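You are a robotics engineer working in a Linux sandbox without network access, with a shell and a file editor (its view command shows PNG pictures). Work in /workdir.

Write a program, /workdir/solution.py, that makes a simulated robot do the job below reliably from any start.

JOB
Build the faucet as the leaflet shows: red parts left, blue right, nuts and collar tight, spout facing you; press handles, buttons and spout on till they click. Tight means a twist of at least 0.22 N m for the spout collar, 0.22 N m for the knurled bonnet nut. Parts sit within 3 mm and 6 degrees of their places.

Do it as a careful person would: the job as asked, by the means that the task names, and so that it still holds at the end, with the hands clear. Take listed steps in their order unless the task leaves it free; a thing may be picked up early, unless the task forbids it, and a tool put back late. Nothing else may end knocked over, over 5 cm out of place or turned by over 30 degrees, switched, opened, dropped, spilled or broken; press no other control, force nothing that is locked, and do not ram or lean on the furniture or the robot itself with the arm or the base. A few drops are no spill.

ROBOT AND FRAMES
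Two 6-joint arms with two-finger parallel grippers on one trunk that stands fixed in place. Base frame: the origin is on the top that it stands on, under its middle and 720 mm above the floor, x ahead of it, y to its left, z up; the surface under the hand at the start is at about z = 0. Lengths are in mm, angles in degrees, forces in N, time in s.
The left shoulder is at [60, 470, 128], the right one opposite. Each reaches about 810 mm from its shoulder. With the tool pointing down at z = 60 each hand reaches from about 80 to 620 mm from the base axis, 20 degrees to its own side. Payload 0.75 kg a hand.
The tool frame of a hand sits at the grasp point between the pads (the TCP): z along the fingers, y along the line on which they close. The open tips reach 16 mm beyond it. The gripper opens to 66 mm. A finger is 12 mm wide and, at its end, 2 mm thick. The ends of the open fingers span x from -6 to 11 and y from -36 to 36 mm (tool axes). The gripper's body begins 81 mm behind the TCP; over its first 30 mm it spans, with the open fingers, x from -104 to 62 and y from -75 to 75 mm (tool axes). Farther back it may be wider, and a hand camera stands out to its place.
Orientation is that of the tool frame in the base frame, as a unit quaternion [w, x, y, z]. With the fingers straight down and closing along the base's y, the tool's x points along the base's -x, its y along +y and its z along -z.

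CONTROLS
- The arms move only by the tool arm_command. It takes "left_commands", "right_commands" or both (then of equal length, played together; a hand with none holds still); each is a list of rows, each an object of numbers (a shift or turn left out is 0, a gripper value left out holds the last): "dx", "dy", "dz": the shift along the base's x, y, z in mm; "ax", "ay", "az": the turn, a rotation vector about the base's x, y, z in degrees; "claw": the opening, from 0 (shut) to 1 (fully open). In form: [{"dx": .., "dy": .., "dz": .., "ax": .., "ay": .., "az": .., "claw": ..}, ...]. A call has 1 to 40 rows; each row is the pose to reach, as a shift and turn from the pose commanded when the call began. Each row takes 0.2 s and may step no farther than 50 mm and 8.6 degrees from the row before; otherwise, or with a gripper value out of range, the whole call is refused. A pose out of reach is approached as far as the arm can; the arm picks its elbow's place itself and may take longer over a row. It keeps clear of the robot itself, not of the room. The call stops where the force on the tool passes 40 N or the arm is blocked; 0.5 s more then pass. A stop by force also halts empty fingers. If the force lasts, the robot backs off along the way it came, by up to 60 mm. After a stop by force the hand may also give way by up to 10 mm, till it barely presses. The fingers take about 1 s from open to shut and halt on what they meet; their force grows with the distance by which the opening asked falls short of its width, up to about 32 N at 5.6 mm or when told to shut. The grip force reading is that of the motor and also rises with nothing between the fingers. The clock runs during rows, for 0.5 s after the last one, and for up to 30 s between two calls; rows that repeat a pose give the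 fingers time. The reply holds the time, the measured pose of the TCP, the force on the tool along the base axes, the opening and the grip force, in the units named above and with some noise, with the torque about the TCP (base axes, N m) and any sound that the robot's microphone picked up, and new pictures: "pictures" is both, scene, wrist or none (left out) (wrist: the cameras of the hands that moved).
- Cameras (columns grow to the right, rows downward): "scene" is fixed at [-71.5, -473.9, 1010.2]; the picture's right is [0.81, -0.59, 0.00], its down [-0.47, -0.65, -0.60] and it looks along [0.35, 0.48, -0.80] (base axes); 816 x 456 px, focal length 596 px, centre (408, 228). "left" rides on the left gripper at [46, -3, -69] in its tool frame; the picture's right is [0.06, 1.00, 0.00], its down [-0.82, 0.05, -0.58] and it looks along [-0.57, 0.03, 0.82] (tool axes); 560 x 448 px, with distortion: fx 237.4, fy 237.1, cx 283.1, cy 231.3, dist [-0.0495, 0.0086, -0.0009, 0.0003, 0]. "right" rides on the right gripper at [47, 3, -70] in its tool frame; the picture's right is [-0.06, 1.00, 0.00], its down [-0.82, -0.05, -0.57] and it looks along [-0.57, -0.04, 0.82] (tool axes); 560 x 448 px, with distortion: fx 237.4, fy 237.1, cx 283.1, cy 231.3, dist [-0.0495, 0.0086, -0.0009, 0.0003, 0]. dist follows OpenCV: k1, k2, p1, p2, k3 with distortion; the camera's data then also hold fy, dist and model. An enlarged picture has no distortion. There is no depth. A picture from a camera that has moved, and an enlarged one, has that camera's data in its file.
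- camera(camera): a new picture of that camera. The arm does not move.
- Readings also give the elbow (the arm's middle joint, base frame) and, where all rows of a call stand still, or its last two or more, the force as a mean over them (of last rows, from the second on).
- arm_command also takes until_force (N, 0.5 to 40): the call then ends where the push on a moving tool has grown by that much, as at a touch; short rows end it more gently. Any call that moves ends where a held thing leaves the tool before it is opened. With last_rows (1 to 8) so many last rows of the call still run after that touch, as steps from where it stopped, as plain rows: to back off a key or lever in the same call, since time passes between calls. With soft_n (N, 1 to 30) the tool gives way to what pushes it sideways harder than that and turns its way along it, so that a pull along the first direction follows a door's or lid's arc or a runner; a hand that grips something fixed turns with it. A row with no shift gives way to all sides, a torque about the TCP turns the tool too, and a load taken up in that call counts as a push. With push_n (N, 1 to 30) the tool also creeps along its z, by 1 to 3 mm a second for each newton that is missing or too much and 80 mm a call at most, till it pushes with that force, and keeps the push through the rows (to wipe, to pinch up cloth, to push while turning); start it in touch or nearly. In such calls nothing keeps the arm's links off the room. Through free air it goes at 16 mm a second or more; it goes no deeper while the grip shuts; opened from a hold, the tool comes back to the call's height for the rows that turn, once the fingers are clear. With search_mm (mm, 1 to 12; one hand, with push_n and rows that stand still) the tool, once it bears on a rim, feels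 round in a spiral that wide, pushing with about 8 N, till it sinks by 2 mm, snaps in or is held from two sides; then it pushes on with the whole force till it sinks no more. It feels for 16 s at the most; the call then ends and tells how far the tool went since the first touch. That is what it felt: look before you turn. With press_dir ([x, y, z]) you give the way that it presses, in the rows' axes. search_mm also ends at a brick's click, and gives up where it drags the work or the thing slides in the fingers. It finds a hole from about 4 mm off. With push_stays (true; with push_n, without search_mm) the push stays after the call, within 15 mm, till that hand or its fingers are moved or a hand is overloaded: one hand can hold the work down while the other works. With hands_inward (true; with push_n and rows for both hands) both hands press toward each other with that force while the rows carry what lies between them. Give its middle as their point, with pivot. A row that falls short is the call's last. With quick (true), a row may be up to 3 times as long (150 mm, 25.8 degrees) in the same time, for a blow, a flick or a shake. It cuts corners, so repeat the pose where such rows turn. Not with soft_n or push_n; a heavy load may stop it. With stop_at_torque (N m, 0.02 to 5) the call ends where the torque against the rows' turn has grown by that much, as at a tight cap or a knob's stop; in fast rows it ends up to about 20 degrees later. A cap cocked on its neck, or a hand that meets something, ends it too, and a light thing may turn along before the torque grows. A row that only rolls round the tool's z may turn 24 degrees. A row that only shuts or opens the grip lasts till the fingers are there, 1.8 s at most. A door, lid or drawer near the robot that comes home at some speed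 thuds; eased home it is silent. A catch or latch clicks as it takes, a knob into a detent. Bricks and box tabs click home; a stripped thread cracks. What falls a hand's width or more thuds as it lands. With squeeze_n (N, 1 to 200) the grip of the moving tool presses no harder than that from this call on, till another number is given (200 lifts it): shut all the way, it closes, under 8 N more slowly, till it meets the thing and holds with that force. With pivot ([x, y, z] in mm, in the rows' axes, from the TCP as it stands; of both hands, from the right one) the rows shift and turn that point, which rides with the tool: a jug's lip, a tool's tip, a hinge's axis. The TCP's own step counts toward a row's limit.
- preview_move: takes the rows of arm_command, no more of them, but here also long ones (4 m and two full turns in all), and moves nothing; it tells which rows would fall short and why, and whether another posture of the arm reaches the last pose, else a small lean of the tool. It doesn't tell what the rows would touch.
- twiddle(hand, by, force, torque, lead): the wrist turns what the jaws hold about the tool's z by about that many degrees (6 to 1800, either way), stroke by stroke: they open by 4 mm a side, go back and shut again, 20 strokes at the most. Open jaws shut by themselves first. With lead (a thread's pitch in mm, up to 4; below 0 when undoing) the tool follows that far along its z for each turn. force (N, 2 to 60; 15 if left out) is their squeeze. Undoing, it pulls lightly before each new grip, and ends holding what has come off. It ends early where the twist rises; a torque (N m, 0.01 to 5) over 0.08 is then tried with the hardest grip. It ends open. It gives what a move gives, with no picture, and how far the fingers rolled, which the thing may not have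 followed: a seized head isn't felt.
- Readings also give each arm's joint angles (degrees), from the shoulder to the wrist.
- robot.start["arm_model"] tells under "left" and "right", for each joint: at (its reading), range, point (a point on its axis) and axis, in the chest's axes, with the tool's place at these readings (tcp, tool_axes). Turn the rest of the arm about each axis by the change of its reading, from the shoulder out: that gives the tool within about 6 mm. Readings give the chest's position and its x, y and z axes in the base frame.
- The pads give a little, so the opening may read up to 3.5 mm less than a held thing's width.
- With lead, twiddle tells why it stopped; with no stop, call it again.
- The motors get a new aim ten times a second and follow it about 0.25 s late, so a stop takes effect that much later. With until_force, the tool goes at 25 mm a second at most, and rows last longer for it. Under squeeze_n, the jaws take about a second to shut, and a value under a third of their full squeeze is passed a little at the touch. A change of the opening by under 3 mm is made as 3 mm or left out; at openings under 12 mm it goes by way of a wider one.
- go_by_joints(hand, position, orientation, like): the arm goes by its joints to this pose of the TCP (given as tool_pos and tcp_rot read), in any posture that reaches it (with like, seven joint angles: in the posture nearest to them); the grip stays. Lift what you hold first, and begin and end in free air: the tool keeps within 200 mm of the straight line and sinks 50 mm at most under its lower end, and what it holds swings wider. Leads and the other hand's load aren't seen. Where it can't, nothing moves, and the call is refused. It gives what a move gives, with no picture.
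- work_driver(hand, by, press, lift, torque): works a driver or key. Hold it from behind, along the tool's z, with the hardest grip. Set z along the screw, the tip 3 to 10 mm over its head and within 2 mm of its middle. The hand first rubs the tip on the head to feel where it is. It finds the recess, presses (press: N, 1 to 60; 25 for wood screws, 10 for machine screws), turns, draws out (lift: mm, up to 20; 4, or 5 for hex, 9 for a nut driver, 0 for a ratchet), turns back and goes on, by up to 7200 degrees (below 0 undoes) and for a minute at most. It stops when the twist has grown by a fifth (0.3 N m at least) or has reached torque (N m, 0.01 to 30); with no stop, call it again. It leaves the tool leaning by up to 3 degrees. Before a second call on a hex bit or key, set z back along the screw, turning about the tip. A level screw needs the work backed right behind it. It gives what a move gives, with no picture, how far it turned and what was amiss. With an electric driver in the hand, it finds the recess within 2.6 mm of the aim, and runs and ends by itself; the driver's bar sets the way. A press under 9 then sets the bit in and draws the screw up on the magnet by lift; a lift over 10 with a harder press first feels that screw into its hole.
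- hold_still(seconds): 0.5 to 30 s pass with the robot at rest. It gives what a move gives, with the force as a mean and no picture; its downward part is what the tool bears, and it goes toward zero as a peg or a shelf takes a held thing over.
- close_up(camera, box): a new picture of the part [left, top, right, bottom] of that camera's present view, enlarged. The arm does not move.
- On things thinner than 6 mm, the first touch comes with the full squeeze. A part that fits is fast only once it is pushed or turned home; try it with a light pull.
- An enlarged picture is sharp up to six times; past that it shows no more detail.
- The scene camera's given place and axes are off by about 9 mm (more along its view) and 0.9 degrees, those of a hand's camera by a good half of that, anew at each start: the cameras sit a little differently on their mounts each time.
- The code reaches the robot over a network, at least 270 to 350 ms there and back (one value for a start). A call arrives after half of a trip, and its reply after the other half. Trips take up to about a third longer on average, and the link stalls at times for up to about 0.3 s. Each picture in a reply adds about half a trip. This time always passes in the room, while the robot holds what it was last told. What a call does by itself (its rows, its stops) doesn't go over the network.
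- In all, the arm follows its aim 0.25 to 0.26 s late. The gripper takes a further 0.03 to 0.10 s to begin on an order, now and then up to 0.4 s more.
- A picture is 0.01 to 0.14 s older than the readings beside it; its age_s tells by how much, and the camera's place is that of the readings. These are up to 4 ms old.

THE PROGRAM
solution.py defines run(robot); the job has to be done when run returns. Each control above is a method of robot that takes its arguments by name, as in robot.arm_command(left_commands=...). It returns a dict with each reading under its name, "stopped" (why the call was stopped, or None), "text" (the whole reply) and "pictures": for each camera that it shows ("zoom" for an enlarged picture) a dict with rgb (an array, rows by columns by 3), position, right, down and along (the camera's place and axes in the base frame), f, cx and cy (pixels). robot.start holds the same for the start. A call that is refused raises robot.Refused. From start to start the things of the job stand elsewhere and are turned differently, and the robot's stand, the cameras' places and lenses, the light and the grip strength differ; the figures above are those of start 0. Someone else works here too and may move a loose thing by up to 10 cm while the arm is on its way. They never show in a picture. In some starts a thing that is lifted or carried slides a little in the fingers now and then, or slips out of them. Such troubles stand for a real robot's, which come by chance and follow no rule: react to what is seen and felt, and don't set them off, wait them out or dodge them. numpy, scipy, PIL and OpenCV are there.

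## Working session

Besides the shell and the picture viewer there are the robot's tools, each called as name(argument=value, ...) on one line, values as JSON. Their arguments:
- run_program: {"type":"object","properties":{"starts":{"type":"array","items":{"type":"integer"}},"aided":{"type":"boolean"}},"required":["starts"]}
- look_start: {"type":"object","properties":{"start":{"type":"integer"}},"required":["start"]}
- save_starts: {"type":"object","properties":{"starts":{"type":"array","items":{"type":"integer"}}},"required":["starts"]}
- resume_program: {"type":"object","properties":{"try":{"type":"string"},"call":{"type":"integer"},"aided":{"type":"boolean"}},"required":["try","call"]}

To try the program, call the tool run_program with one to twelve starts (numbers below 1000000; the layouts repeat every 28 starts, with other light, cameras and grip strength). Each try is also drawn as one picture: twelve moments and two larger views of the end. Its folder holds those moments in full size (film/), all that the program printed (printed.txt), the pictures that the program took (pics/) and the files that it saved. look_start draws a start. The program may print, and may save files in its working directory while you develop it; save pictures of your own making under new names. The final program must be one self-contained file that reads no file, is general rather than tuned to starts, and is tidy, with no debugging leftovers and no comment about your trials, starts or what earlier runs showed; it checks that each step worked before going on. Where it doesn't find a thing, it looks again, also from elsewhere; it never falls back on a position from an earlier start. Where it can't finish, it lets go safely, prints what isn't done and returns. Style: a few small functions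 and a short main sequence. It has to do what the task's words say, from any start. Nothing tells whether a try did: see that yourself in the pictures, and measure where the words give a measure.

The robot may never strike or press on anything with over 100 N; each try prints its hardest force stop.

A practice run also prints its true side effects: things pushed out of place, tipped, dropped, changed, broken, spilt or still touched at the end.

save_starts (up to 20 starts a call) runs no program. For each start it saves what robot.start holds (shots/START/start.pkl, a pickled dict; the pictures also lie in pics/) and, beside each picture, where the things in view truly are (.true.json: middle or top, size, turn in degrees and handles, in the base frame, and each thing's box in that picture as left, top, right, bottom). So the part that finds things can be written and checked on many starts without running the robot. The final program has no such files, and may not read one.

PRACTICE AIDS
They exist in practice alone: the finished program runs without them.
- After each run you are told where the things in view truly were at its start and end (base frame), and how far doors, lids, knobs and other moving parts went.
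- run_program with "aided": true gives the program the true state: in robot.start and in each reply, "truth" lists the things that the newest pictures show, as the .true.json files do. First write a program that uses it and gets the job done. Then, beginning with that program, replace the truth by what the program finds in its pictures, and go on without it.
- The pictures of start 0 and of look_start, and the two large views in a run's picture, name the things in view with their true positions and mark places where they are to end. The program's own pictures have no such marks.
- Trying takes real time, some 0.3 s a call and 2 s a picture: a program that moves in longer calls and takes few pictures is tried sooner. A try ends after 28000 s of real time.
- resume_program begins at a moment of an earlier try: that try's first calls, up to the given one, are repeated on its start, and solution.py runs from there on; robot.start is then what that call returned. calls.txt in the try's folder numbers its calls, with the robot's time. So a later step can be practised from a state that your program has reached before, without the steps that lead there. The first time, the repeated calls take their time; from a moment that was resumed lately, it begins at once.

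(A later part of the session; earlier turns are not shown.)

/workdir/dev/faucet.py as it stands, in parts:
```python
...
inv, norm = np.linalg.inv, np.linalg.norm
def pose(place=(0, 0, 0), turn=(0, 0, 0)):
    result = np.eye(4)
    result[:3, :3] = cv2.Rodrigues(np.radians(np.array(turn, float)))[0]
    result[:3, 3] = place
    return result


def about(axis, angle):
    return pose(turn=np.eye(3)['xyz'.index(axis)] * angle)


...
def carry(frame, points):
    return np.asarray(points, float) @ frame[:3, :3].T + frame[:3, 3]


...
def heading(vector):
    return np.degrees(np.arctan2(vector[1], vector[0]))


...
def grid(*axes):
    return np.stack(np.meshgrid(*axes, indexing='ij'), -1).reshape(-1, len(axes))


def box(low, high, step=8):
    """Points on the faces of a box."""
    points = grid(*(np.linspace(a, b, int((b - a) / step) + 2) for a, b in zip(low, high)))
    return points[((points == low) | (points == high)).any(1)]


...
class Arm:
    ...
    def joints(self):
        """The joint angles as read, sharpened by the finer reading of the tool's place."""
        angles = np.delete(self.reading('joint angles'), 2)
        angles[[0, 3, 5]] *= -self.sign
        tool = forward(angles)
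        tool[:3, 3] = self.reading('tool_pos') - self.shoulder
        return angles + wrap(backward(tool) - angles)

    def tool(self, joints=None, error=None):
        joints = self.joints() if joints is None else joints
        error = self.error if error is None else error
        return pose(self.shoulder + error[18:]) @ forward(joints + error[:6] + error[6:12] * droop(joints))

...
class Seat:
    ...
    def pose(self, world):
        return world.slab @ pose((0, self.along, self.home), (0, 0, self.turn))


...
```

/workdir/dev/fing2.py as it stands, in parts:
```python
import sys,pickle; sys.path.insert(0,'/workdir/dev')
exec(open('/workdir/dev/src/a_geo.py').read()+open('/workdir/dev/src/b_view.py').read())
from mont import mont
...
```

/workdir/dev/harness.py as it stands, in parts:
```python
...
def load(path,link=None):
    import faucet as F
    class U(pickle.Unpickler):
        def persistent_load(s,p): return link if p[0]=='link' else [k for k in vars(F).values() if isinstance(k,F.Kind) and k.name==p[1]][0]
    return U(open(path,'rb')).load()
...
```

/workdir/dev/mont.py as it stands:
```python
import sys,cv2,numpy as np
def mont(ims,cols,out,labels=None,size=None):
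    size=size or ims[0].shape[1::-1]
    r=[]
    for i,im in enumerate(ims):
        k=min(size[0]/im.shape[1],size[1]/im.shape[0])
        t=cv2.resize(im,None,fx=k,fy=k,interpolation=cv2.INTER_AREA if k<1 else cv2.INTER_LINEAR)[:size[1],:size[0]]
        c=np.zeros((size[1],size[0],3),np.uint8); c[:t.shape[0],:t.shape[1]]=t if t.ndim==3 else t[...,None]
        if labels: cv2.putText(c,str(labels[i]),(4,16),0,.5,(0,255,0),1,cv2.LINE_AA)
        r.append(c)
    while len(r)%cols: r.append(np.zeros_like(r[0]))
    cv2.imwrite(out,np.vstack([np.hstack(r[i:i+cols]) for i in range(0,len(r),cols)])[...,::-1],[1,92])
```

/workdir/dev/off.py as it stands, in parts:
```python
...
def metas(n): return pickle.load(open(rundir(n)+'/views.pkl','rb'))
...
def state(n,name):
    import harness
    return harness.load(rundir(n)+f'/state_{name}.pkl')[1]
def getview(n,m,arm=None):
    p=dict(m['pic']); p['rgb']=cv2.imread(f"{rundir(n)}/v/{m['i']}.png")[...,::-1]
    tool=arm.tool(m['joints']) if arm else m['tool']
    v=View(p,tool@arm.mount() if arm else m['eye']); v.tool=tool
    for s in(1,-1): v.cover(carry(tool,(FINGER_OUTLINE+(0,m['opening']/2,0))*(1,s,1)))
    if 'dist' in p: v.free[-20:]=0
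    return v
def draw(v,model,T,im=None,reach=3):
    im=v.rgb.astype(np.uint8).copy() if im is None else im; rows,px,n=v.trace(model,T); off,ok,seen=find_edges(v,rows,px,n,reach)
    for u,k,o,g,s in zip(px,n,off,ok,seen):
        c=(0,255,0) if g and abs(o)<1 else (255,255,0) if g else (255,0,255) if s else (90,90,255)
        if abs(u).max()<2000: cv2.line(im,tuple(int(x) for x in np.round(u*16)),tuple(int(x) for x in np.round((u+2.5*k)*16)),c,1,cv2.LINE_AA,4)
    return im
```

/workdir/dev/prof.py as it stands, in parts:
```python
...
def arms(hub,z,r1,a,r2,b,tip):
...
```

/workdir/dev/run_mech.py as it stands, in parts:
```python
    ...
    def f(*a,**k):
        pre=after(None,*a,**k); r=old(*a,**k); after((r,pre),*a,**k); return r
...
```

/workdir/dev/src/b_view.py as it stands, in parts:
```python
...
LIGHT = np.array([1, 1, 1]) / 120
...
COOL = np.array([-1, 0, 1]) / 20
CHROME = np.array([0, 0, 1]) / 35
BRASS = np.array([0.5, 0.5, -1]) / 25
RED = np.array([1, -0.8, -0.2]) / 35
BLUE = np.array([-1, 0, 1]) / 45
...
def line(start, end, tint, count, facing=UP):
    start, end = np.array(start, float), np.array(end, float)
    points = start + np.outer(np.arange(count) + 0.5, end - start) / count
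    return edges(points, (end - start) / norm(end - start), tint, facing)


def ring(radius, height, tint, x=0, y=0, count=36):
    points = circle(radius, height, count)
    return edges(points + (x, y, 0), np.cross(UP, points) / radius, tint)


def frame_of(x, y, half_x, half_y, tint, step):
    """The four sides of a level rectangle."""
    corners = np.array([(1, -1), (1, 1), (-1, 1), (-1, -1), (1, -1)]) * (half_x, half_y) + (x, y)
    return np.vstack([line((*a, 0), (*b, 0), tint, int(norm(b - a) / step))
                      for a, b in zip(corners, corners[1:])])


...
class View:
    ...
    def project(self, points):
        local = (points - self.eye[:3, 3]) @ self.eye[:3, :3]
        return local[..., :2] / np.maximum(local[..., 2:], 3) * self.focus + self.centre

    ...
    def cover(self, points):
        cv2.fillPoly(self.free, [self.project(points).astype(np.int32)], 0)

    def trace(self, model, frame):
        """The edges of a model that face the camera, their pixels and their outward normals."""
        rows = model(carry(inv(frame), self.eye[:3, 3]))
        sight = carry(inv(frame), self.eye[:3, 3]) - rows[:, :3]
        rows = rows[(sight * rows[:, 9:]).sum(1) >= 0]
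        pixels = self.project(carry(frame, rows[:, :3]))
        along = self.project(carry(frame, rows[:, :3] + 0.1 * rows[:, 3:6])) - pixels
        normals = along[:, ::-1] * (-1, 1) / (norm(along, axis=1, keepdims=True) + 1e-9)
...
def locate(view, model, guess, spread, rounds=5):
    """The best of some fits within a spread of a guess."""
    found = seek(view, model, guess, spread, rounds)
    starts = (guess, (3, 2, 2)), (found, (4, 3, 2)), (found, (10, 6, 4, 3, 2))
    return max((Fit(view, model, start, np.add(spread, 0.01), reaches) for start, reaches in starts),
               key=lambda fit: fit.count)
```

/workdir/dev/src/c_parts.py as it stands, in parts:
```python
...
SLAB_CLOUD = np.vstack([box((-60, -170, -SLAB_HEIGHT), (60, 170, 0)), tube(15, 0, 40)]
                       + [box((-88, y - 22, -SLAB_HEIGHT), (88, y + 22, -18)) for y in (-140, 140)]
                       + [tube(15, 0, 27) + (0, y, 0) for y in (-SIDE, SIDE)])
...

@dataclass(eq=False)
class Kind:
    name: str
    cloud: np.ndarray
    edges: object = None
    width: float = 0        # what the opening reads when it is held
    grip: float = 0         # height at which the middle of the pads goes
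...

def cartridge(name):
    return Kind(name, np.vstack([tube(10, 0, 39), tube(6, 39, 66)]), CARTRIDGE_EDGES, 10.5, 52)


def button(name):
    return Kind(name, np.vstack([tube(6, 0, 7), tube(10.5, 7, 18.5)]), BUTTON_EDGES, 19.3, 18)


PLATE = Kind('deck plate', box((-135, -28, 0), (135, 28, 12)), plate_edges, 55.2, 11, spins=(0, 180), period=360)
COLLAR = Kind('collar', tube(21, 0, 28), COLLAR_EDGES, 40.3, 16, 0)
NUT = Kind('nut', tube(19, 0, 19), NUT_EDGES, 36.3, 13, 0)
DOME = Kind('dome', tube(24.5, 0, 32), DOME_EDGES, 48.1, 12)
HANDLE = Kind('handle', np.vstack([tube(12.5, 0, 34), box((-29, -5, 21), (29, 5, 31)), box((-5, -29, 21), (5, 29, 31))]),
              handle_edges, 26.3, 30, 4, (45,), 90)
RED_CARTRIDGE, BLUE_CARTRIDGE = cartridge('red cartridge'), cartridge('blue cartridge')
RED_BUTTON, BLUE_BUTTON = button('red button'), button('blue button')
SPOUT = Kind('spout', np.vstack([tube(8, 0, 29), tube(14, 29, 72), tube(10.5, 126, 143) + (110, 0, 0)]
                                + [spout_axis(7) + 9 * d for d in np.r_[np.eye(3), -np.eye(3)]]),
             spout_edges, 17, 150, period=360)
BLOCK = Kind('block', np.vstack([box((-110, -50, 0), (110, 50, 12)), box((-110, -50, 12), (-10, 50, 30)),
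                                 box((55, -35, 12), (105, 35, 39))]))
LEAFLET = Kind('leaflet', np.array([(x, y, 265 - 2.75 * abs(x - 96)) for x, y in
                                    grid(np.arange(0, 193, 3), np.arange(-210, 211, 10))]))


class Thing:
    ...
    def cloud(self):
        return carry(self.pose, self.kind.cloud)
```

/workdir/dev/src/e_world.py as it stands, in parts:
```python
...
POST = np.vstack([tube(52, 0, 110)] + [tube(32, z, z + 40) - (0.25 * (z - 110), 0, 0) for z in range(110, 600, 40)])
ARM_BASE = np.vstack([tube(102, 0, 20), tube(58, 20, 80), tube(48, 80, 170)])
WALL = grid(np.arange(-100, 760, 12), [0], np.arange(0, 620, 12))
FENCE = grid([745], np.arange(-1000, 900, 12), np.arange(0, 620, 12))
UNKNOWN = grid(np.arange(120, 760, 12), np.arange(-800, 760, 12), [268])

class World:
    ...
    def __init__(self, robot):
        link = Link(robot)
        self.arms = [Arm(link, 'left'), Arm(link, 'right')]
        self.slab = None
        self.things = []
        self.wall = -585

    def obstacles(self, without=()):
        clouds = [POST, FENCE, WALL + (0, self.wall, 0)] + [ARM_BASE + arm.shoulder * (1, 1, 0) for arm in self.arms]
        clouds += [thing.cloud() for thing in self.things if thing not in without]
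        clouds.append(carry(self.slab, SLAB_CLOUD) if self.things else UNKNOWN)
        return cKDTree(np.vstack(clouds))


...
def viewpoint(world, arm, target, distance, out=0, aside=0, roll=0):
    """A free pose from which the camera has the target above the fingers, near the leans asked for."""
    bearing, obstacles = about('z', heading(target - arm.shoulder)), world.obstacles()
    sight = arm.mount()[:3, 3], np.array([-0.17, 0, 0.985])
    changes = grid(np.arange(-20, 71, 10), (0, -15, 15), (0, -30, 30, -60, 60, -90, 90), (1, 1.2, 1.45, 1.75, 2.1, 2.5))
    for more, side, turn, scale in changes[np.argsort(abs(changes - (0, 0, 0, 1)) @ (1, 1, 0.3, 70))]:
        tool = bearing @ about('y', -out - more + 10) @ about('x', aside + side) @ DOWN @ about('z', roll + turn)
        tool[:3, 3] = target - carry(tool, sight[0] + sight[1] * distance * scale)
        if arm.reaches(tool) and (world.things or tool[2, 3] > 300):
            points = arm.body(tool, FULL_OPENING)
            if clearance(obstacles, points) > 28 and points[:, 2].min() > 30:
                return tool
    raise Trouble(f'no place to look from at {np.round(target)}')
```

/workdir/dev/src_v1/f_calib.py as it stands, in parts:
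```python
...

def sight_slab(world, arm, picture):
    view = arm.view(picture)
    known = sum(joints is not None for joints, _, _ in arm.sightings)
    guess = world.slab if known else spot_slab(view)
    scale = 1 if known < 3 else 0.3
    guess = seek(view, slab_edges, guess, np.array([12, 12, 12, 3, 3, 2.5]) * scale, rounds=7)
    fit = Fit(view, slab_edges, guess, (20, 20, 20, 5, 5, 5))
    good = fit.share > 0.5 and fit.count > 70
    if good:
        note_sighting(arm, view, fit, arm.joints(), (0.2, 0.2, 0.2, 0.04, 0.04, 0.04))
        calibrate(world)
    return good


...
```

View /workdir/out/s.jpg

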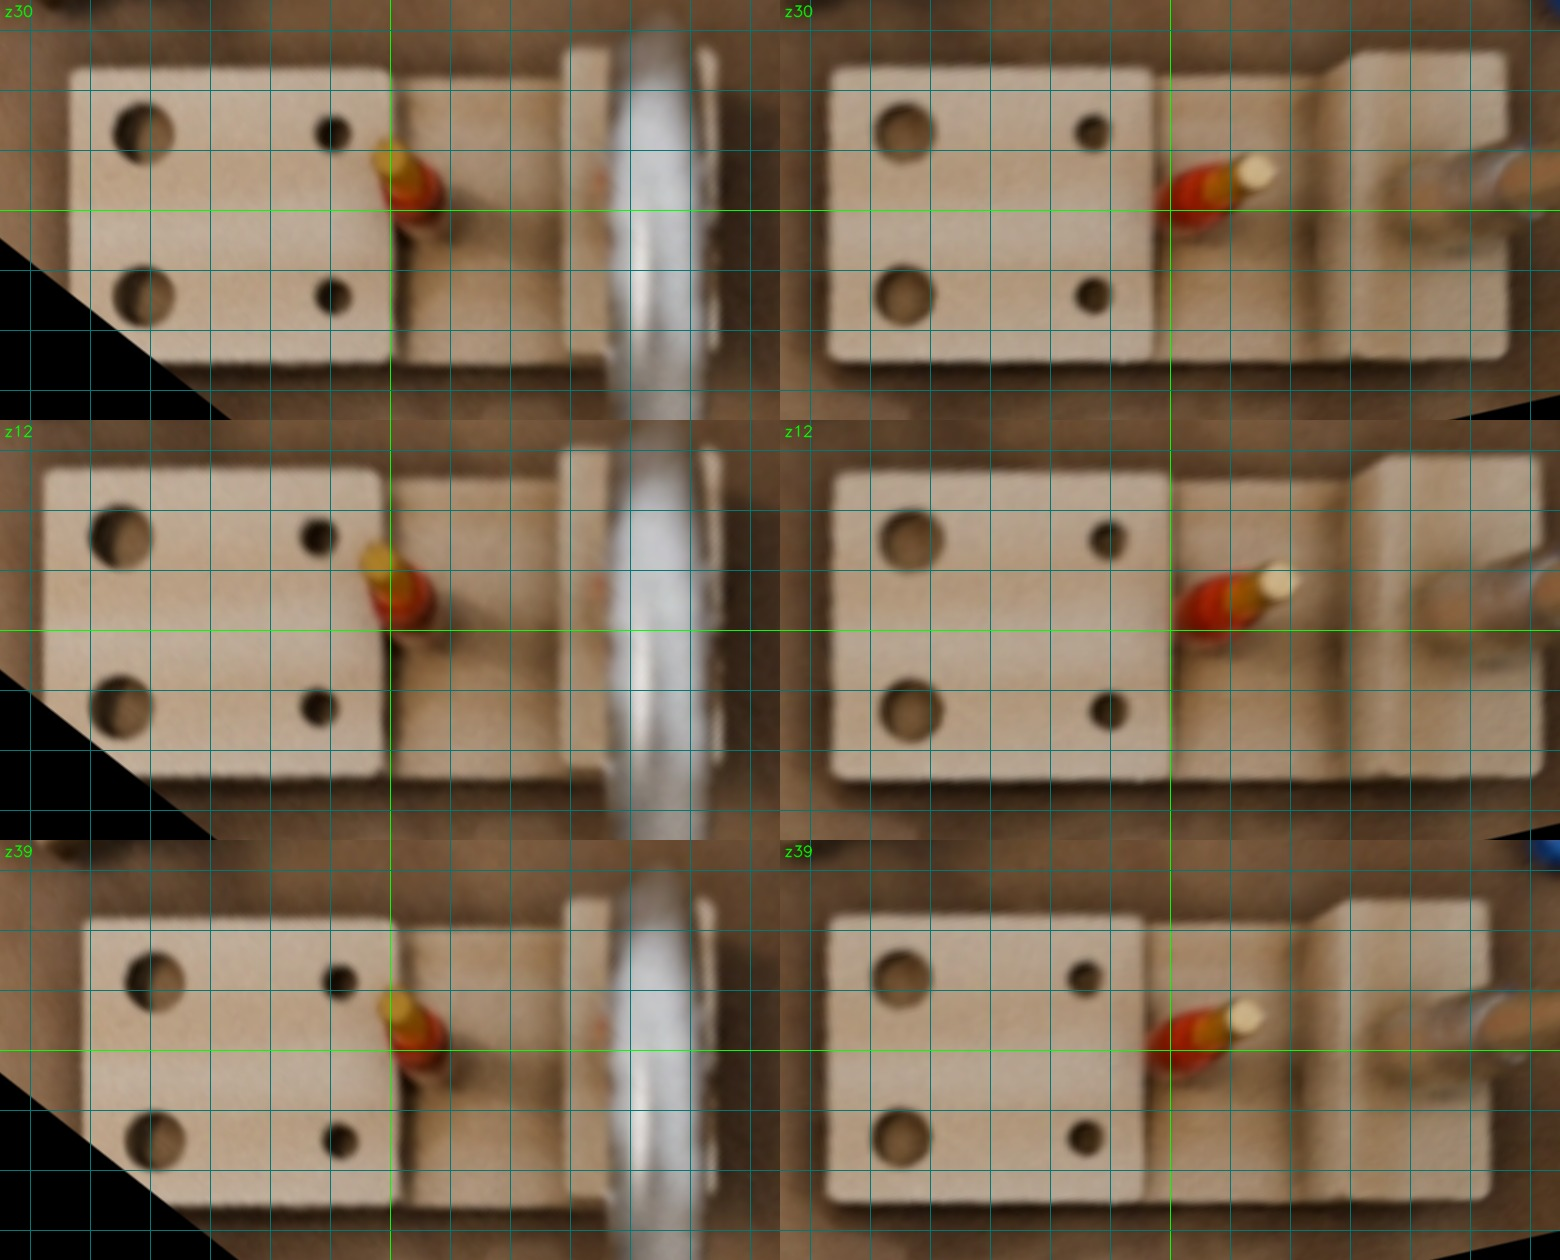

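```bash
cd /workdir; cp -r dev/src dev/src_v2; python3 - <<'E'
import re
def sub(f,a,b):
    s=open(f).read(); assert a in s,(f,a); open(f,'w').write(s.replace(a,b))
sub('dev/src/b_view.py',"BRASS = np.array([0.5, 0.5, -1]) / 25\n","")
sub('dev/src/b_view.py','''def frame_of(x, y, half_x, half_y, tint, step):
    """The four sides of a level rectangle."""
    corners = np.array([(1, -1), (1, 1), (-1, 1), (-1, -1), (1, -1)]) * (half_x, half_y) + (x, y)
    return np.vstack([line((*a, 0), (*b, 0), tint, int(norm(b - a) / step))
''','''def frame_of(x, y, half_x, half_y, tint, step, height=0):
    """The four sides of a level rectangle."""
    corners = np.array([(1, -1), (1, 1), (-1, 1), (-1, -1), (1, -1)]) * (half_x, half_y) + (x, y)
    return np.vstack([line((*a, height), (*b, height), tint, int(norm(b - a) / step))
''')
sub('dev/src/b_view.py','''        cv2.fillPoly(self.free, [self.project(points).astype(np.int32)], 0)
''','''        cv2.fillPoly(self.free, [self.project(points).astype(np.int32)], 0)

    def shadow(self, points, margin):
        """The pixels that a convex thing takes up, with a margin."""
        mask, ahead = np.zeros_like(self.free), carry(inv(self.eye), points)[:, 2] > 20
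        if ahead.any():
            cv2.fillConvexPoly(mask, cv2.convexHull(self.project(points[ahead]).astype(np.int32)), 1)
        return cv2.dilate(mask, np.ones((2 * margin + 1,) * 2)) > 0
''')
sub('dev/src/c_parts.py','''@dataclass(eq=False)
class Kind:
    name: str
    cloud: np.ndarray
    edges: object = None
''','''def block_edges(eye):
    holes = [ring(radius, 22, -LIGHT, x, y, 12) for x, radius in ((-86, 10.5), (-23, 6)) for y in (-27.5, 27.5)]
    return np.vstack([frame_of(-55.5, 0, 54, 49.5, LIGHT, 8, 22), frame_of(82, 0, 26, 49.5, LIGHT, 8, 39), *holes])


def leaflet_edges(eye):
    corners = (96, 210, 265), (0, 210, 0), (0, -210, 0), (96, -210, 265)
    return np.vstack([line(a, b, COOL, 30, (-1, 0, 0.36)) for a, b in zip(corners, corners[1:])])


@dataclass(eq=False)
class Kind:
    name: str
    colour: str
    mark: float             # height at which that colour shows
    cloud: np.ndarray
    edges: object
''')
sub('dev/src/c_parts.py','''def cartridge(name):
    return Kind(name, np''','''def cartridge(colour):
    return Kind(f'{colour} cartridge', colour, 14, np''')
sub('dev/src/c_parts.py','''def button(name):
    return Kind(name, np''','''def button(colour):
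    return Kind(f'{colour} button', colour, 14, np''')
sub('dev/src/c_parts.py',"Kind('deck plate', ","Kind('deck plate', 'grey', 12, ")
sub('dev/src/c_parts.py',"Kind('collar', ","Kind('collar', 'grey', 26, ")
sub('dev/src/c_parts.py',"Kind('nut', ","Kind('nut', 'brass', 14, ")
sub('dev/src/c_parts.py',"Kind('dome', ","Kind('dome', 'grey', 27, ")
sub('dev/src/c_parts.py',"Kind('handle', ","Kind('handle', 'grey', 28, ")
sub('dev/src/c_parts.py',"Kind('spout', ","Kind('spout', None, 0, ")
sub('dev/src/c_parts.py',"cartridge('red cartridge'), cartridge('blue cartridge')","cartridge('red'), cartridge('blue')")
sub('dev/src/c_parts.py',"button('red button'), button('blue button')","button('red'), button('blue')")
sub('dev/src/c_parts.py','''BLOCK = Kind('block', np.vstack([box((-110, -50, 0), (110, 50, 12)), box((-110, -50, 12), (-10, 50, 30)),
                                 box((55, -35, 12), (105, 35, 39))]))
LEAFLET = Kind('leaflet', np.array([(x, y, 265 - 2.75 * abs(x - 96)) for x, y in
                                    grid(np.arange(0, 193, 3), np.arange(-210, 211, 10))]))
''','''BLOCK = Kind('block', 'pale', 25, np.vstack([box((-110, -50, 0), (-2, 50, 22)), box((-2, -50, 0), (56, 50, 12)),
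                                             box((56, -50, 0), (108, 50, 39))]), block_edges, period=360)
LEAFLET = Kind('leaflet', None, 0, np.array([(x, y, 265 - 2.75 * abs(x - 96)) for x, y in
                                             grid(np.arange(0, 193, 3), np.arange(-210, 211, 10))]), leaflet_edges)
SOCKET = pose((83, 0, 10), (0, 0, -90)) @ about('y', 2)
KIT = (BLOCK, PLATE, RED_CARTRIDGE, BLUE_CARTRIDGE, RED_BUTTON, BLUE_BUTTON, NUT, NUT, COLLAR, DOME, DOME, HANDLE, HANDLE)
''')
sub('dev/src/e_world.py',"UNKNOWN = grid(np.arange(120, 760, 12), np.arange(-800, 760, 12), [268])","UNKNOWN = grid(np.arange(120, 760, 12), np.arange(-800, 760, 12), [0])")
sub('dev/src/e_world.py','''        self.wall = -585
''','''        self.wall = -585        # the table is known to be free this far to the right
        self.ceiling = 268      # the height of what may stand on it unseen

    def missing(self):
        kinds = [thing.kind for thing in self.things]
        return [kind for kind in dict.fromkeys(KIT) if kinds.count(kind) < KIT.count(kind)]

    def fixtures(self):
        clouds = [POST] + [ARM_BASE + arm.shoulder * (1, 1, 0) for arm in self.arms]
        return clouds if self.slab is None else clouds + [carry(self.slab, SLAB_CLOUD)]
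''')
sub('dev/src/e_world.py','''        clouds = [POST, FENCE, WALL + (0, self.wall, 0)] + [ARM_BASE + arm.shoulder * (1, 1, 0) for arm in self.arms]
        clouds += [thing.cloud() for thing in self.things if thing not in without]
        clouds.append(carry(self.slab, SLAB_CLOUD) if self.things else UNKNOWN)
        return cKDTree(np.vstack(clouds))
''','''        clouds = [FENCE, WALL + (0, self.wall, 0), *self.fixtures()]
        clouds += [thing.cloud() for thing in self.things if thing not in without]
        return cKDTree(np.vstack(clouds + [UNKNOWN + (0, 0, self.ceiling)] * bool(self.ceiling)))
''')
sub('dev/src/e_world.py',"(world.things or tool[2, 3] > 300)","tool[2, 3] > world.ceiling + 32")
sub('dev/src/f_calib.py','''        sight_slab(world, arm, picture)

''','''        sight_slab(world, arm, picture)
        world.pictures.append((arm, arm.joints(), picture))

''')
E
cat > /tmp/a.py <<'E'
from off import *
M=metas(13); w=state(13,'surveyed')
for i in list(range(0,4))+list(range(9,13)):
    m=M[i]; v=getview(13,m,w.arms[m['side']=='right'])
    t=time.time(); f=locate(v,leaflet_edges,pose((490,w.slab[1,3],0)),(35,50,0,0,0,3)); print(i,m['side'],f.pose[:3,3],heading(f.pose[:,0]),'%.2f'%f.share,f.count,time.time()-t)
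E
dev/py /tmp/a.py; dev/py dev/sheet.py 13 0,1,2,3,9,10,11,12
```

```text
0 right [514.43 108.32  -0.  ] -1.1389680138299914 0.50 21 0.2933354377746582
1 right [515.8   97.82  -0.  ] -1.3999092712129415 0.40 17 0.2407996654510498
2 right [515.34 113.3    0.  ] -1.3809419189839176 0.42 32 0.18700671195983887
3 right [516.06 101.26   0.  ] -1.2331042693487326 0.39 17 0.20628881454467773
9 left [506.16 101.06  -0.  ] 8.837043484585537 0.28 16 0.16824650764465332
10 left [518.35 122.53  -0.  ] -1.5769461272113563 0.46 17 0.1967775821685791
11 left [517.6  114.72  -0.  ] -1.6805395714621678 0.44 39 0.20705938339233398
12 left [490.    62.15   0.  ] 0.0 0.00 0 0.22225499153137207
```

View /workdir/out/s.jpg

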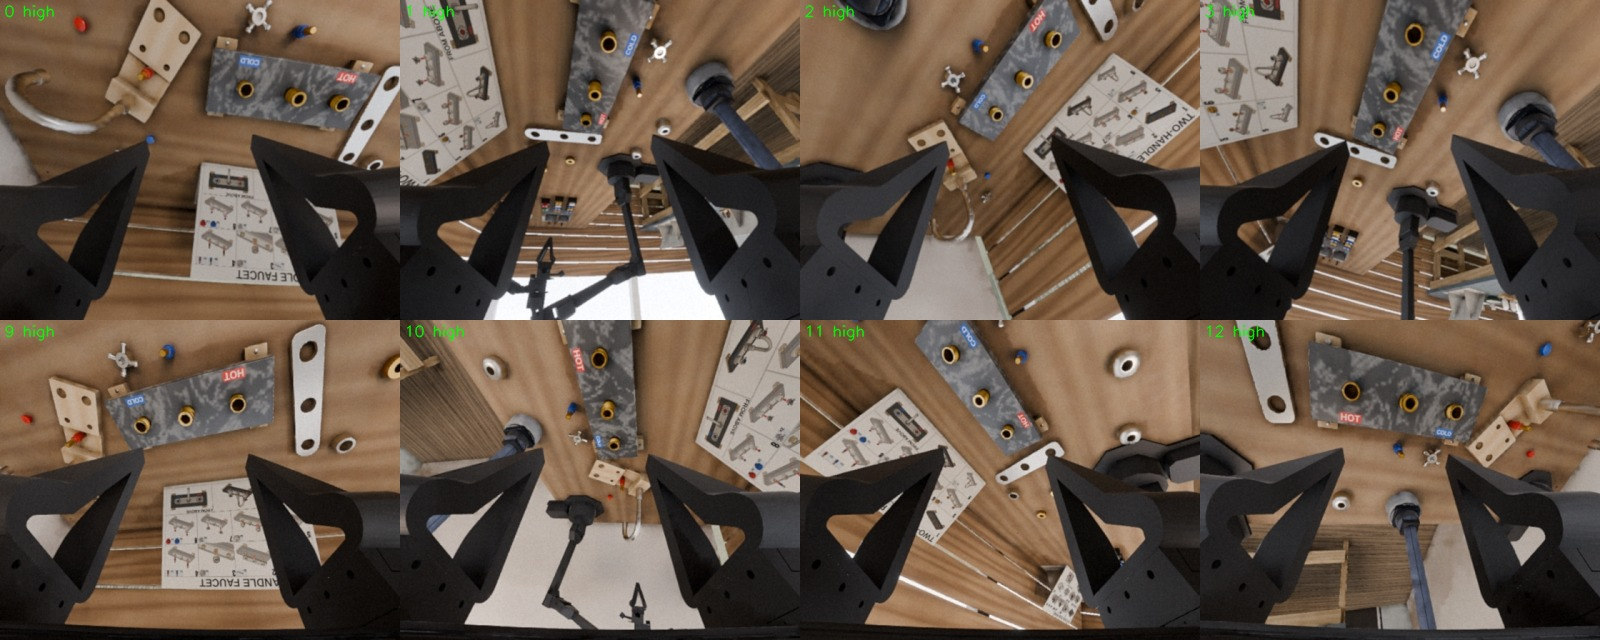

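```bash
cd /workdir; cat > /tmp/a.py <<'E'
from off import *
M=metas(13); w=state(13,'surveyed')
L=pose((517,110,0),(0,0,-1.5))
ims=[]
for i in (0,2,11,15):
    m=M[i]; v=getview(13,m,w.arms[m['side']=='right'])
    ims.append(draw(v,leaflet_edges,L,reach=6))
mont(ims,2,'out/s.jpg',None,(840,672))
E
dev/py /tmp/a.py; grep -A12 leaflet shots/0/pics/000_scene.true.json | head -40; python3 -c "
import json
for s in range(8):
  print([t for t in json.load(open(f'shots/{s}/pics/000_scene.true.json'))['things'] if 'leaf' in t['name']])"
```

```text
{"time_s": 0.0, "things": [{"name": "faucet deck plate", "centre": [337.0, 312.0, 6.0], "size": [270.0, 56.0, 12.0], "yaw": 7.0, "tilt": 0, "foot_top_z": [0.0, 12.0], "box": [295, 150, 397, 225]}, {"name": "red valve cartridge", "centre": [285.0, -239.0, 45.0], "size": [20.0, 20.0, 66.0], "yaw": -23.0, "tilt": 0, "foot_top_z": [12.0, 78.0], "box": [492, 370, 506, 394]}, {"name": "handle dome", "centre": [17.0, 174.0, 16.0], "size": [49.0, 49.0, 32.0], "yaw": -166.0, "tilt": 0, "foot_top_z": [0.0, 32.0], "box": [234, 288, 262, 317]}, {"name": "blue valve cartridge", "centre": [179.0, 49.0, 33.0], "size": [20.0, 20.0, 66.0], "yaw": -166.0, "tilt": 0, "foot_top_z": [0.0, 66.0], "box": [349, 287, 360, 311]}, {"name": "handle dome", "centre": [42.0, 336.0, 16.0], "size": [49.0, 49.0, 32.0], "yaw": 7.0, "tilt": 0, "foot_top_z": [0.0, 32.0], "box": [209, 227, 236, 254]}, {"name": "spout collar", "centre": [446.0, 408.0, 14.0], "size": [42.0, 42.0, 28.0], "yaw": -158.0, "tilt": 0, "foot_top_z": [0.0, 28.0], "box": [356, 127, 375, 148]}, {"name": "knurled bonnet nut", "centre": [410.0, 571.0, 10.0], "size": [38.0, 38.0, 19.0], "yaw": 143.0, "tilt": 0, "foot_top_z": [0.0, 19.0], "box": [308, 99, 325, 115]}, {"name": "cross handle", "centre":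 [514.0, -337.0, 17.0], "size": [58.0, 58.0, 34.0], "yaw": -85.0, "tilt": 0, "foot_top_z": [0.0, 34.0], "box": [617, 342, 647, 368]}, {"name": "knurled bonnet nut", "centre": [295.0, 464.0, 10.0], "size": [38.0, 38.0, 19.0], "yaw": -134.0, "tilt": 0, "foot_top_z": [0.0, 19.0], "box": [289, 144, 307, 161]}, {"name": "cross handle", "centre": [170.0, -38.0, 17.0], "size": [58.0, 58.0, 34.0], "yaw": 60.0, "tilt": 0, "foot_top_z": [0.0, 34.0], "box": [361, 321, 392, 352]}, {"name": "blue index button", "centre": [451.0, -247.0, 9.0], "size": [21.0, 21.0, 18.0], "yaw": -62.0, "tilt": 0, "foot_top_z": [0.0, 19.0], "box": [562, 334, 575, 346]}, {"name": "gooseneck spout", "centre": [318.0, -328.0, 120.0], "size": [28.0, 135.0, 217.0], "yaw": -31.0, "tilt": 2, "foot_top_z": [10.0, 230.0], "box": [535, 341, 586, 436]}, {"name": "faucet parts block", "centre": [275.0, -236.0, 20.0], "size": [100.0, 220.0, 39.0], "yaw": -121.0, "tilt": 0, "foot_top_z": [0.0, 39.0], "box": [425, 353, 564, 427]}, {"name": "leaflet", "centre": [617.0, 107.0, 133.0], "size": [420.0, 193.0, 265.0], "yaw": -92.0, "tilt": 0, "foot_top_z": [0.0, 265.0], "box": [416, 28, 628, 271]}]}
[{'name': 'leaflet', 'centre': [617.0, 107.0, 133.0], 'size': [420.0, 193.0, 265.0], 'yaw': -92.0, 'tilt': 0, 'foot_top_z': [0.0, 265.0], 'box': [416, 28, 628, 271]}]
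[{'name': 'leaflet', 'centre': [583.0, -7.0, 133.0], 'size': [420.0, 193.0, 265.0], 'yaw': -87.0, 'tilt': 0, 'foot_top_z': [0.0, 265.0], 'box': [163, 74, 344, 279]}]
[{'name': 'leaflet', 'centre': [542.0, 38.0, 133.0], 'size': [420.0, 193.0, 265.0], 'yaw': -90.0, 'tilt': 0, 'foot_top_z': [0.0, 265.0], 'box': [246, 66, 421, 260]}]
[{'name': 'leaflet', 'centre': [578.0, -190.0, 133.0], 'size': [420.0, 193.0, 265.0], 'yaw': -91.0, 'tilt': 0, 'foot_top_z': [0.0, 265.0], 'box': [402, 70, 561, 249]}]
[{'name': 'leaflet', 'centre': [607.0, -195.0, 133.0], 'size': [420.0, 193.0, 265.0], 'yaw': -91.0, 'tilt': 0, 'foot_top_z': [0.0, 265.0], 'box': [271, 39, 455, 239]}]
[]
[]
[{'name': 'leaflet', 'centre': [624.0, 102.0, 133.0], 'size': [420.0, 193.0, 265.0], 'yaw': -90.0, 'tilt': 0, 'foot_top_z': [0.0, 265.0], 'box': [387, 32, 549, 198]}]
```

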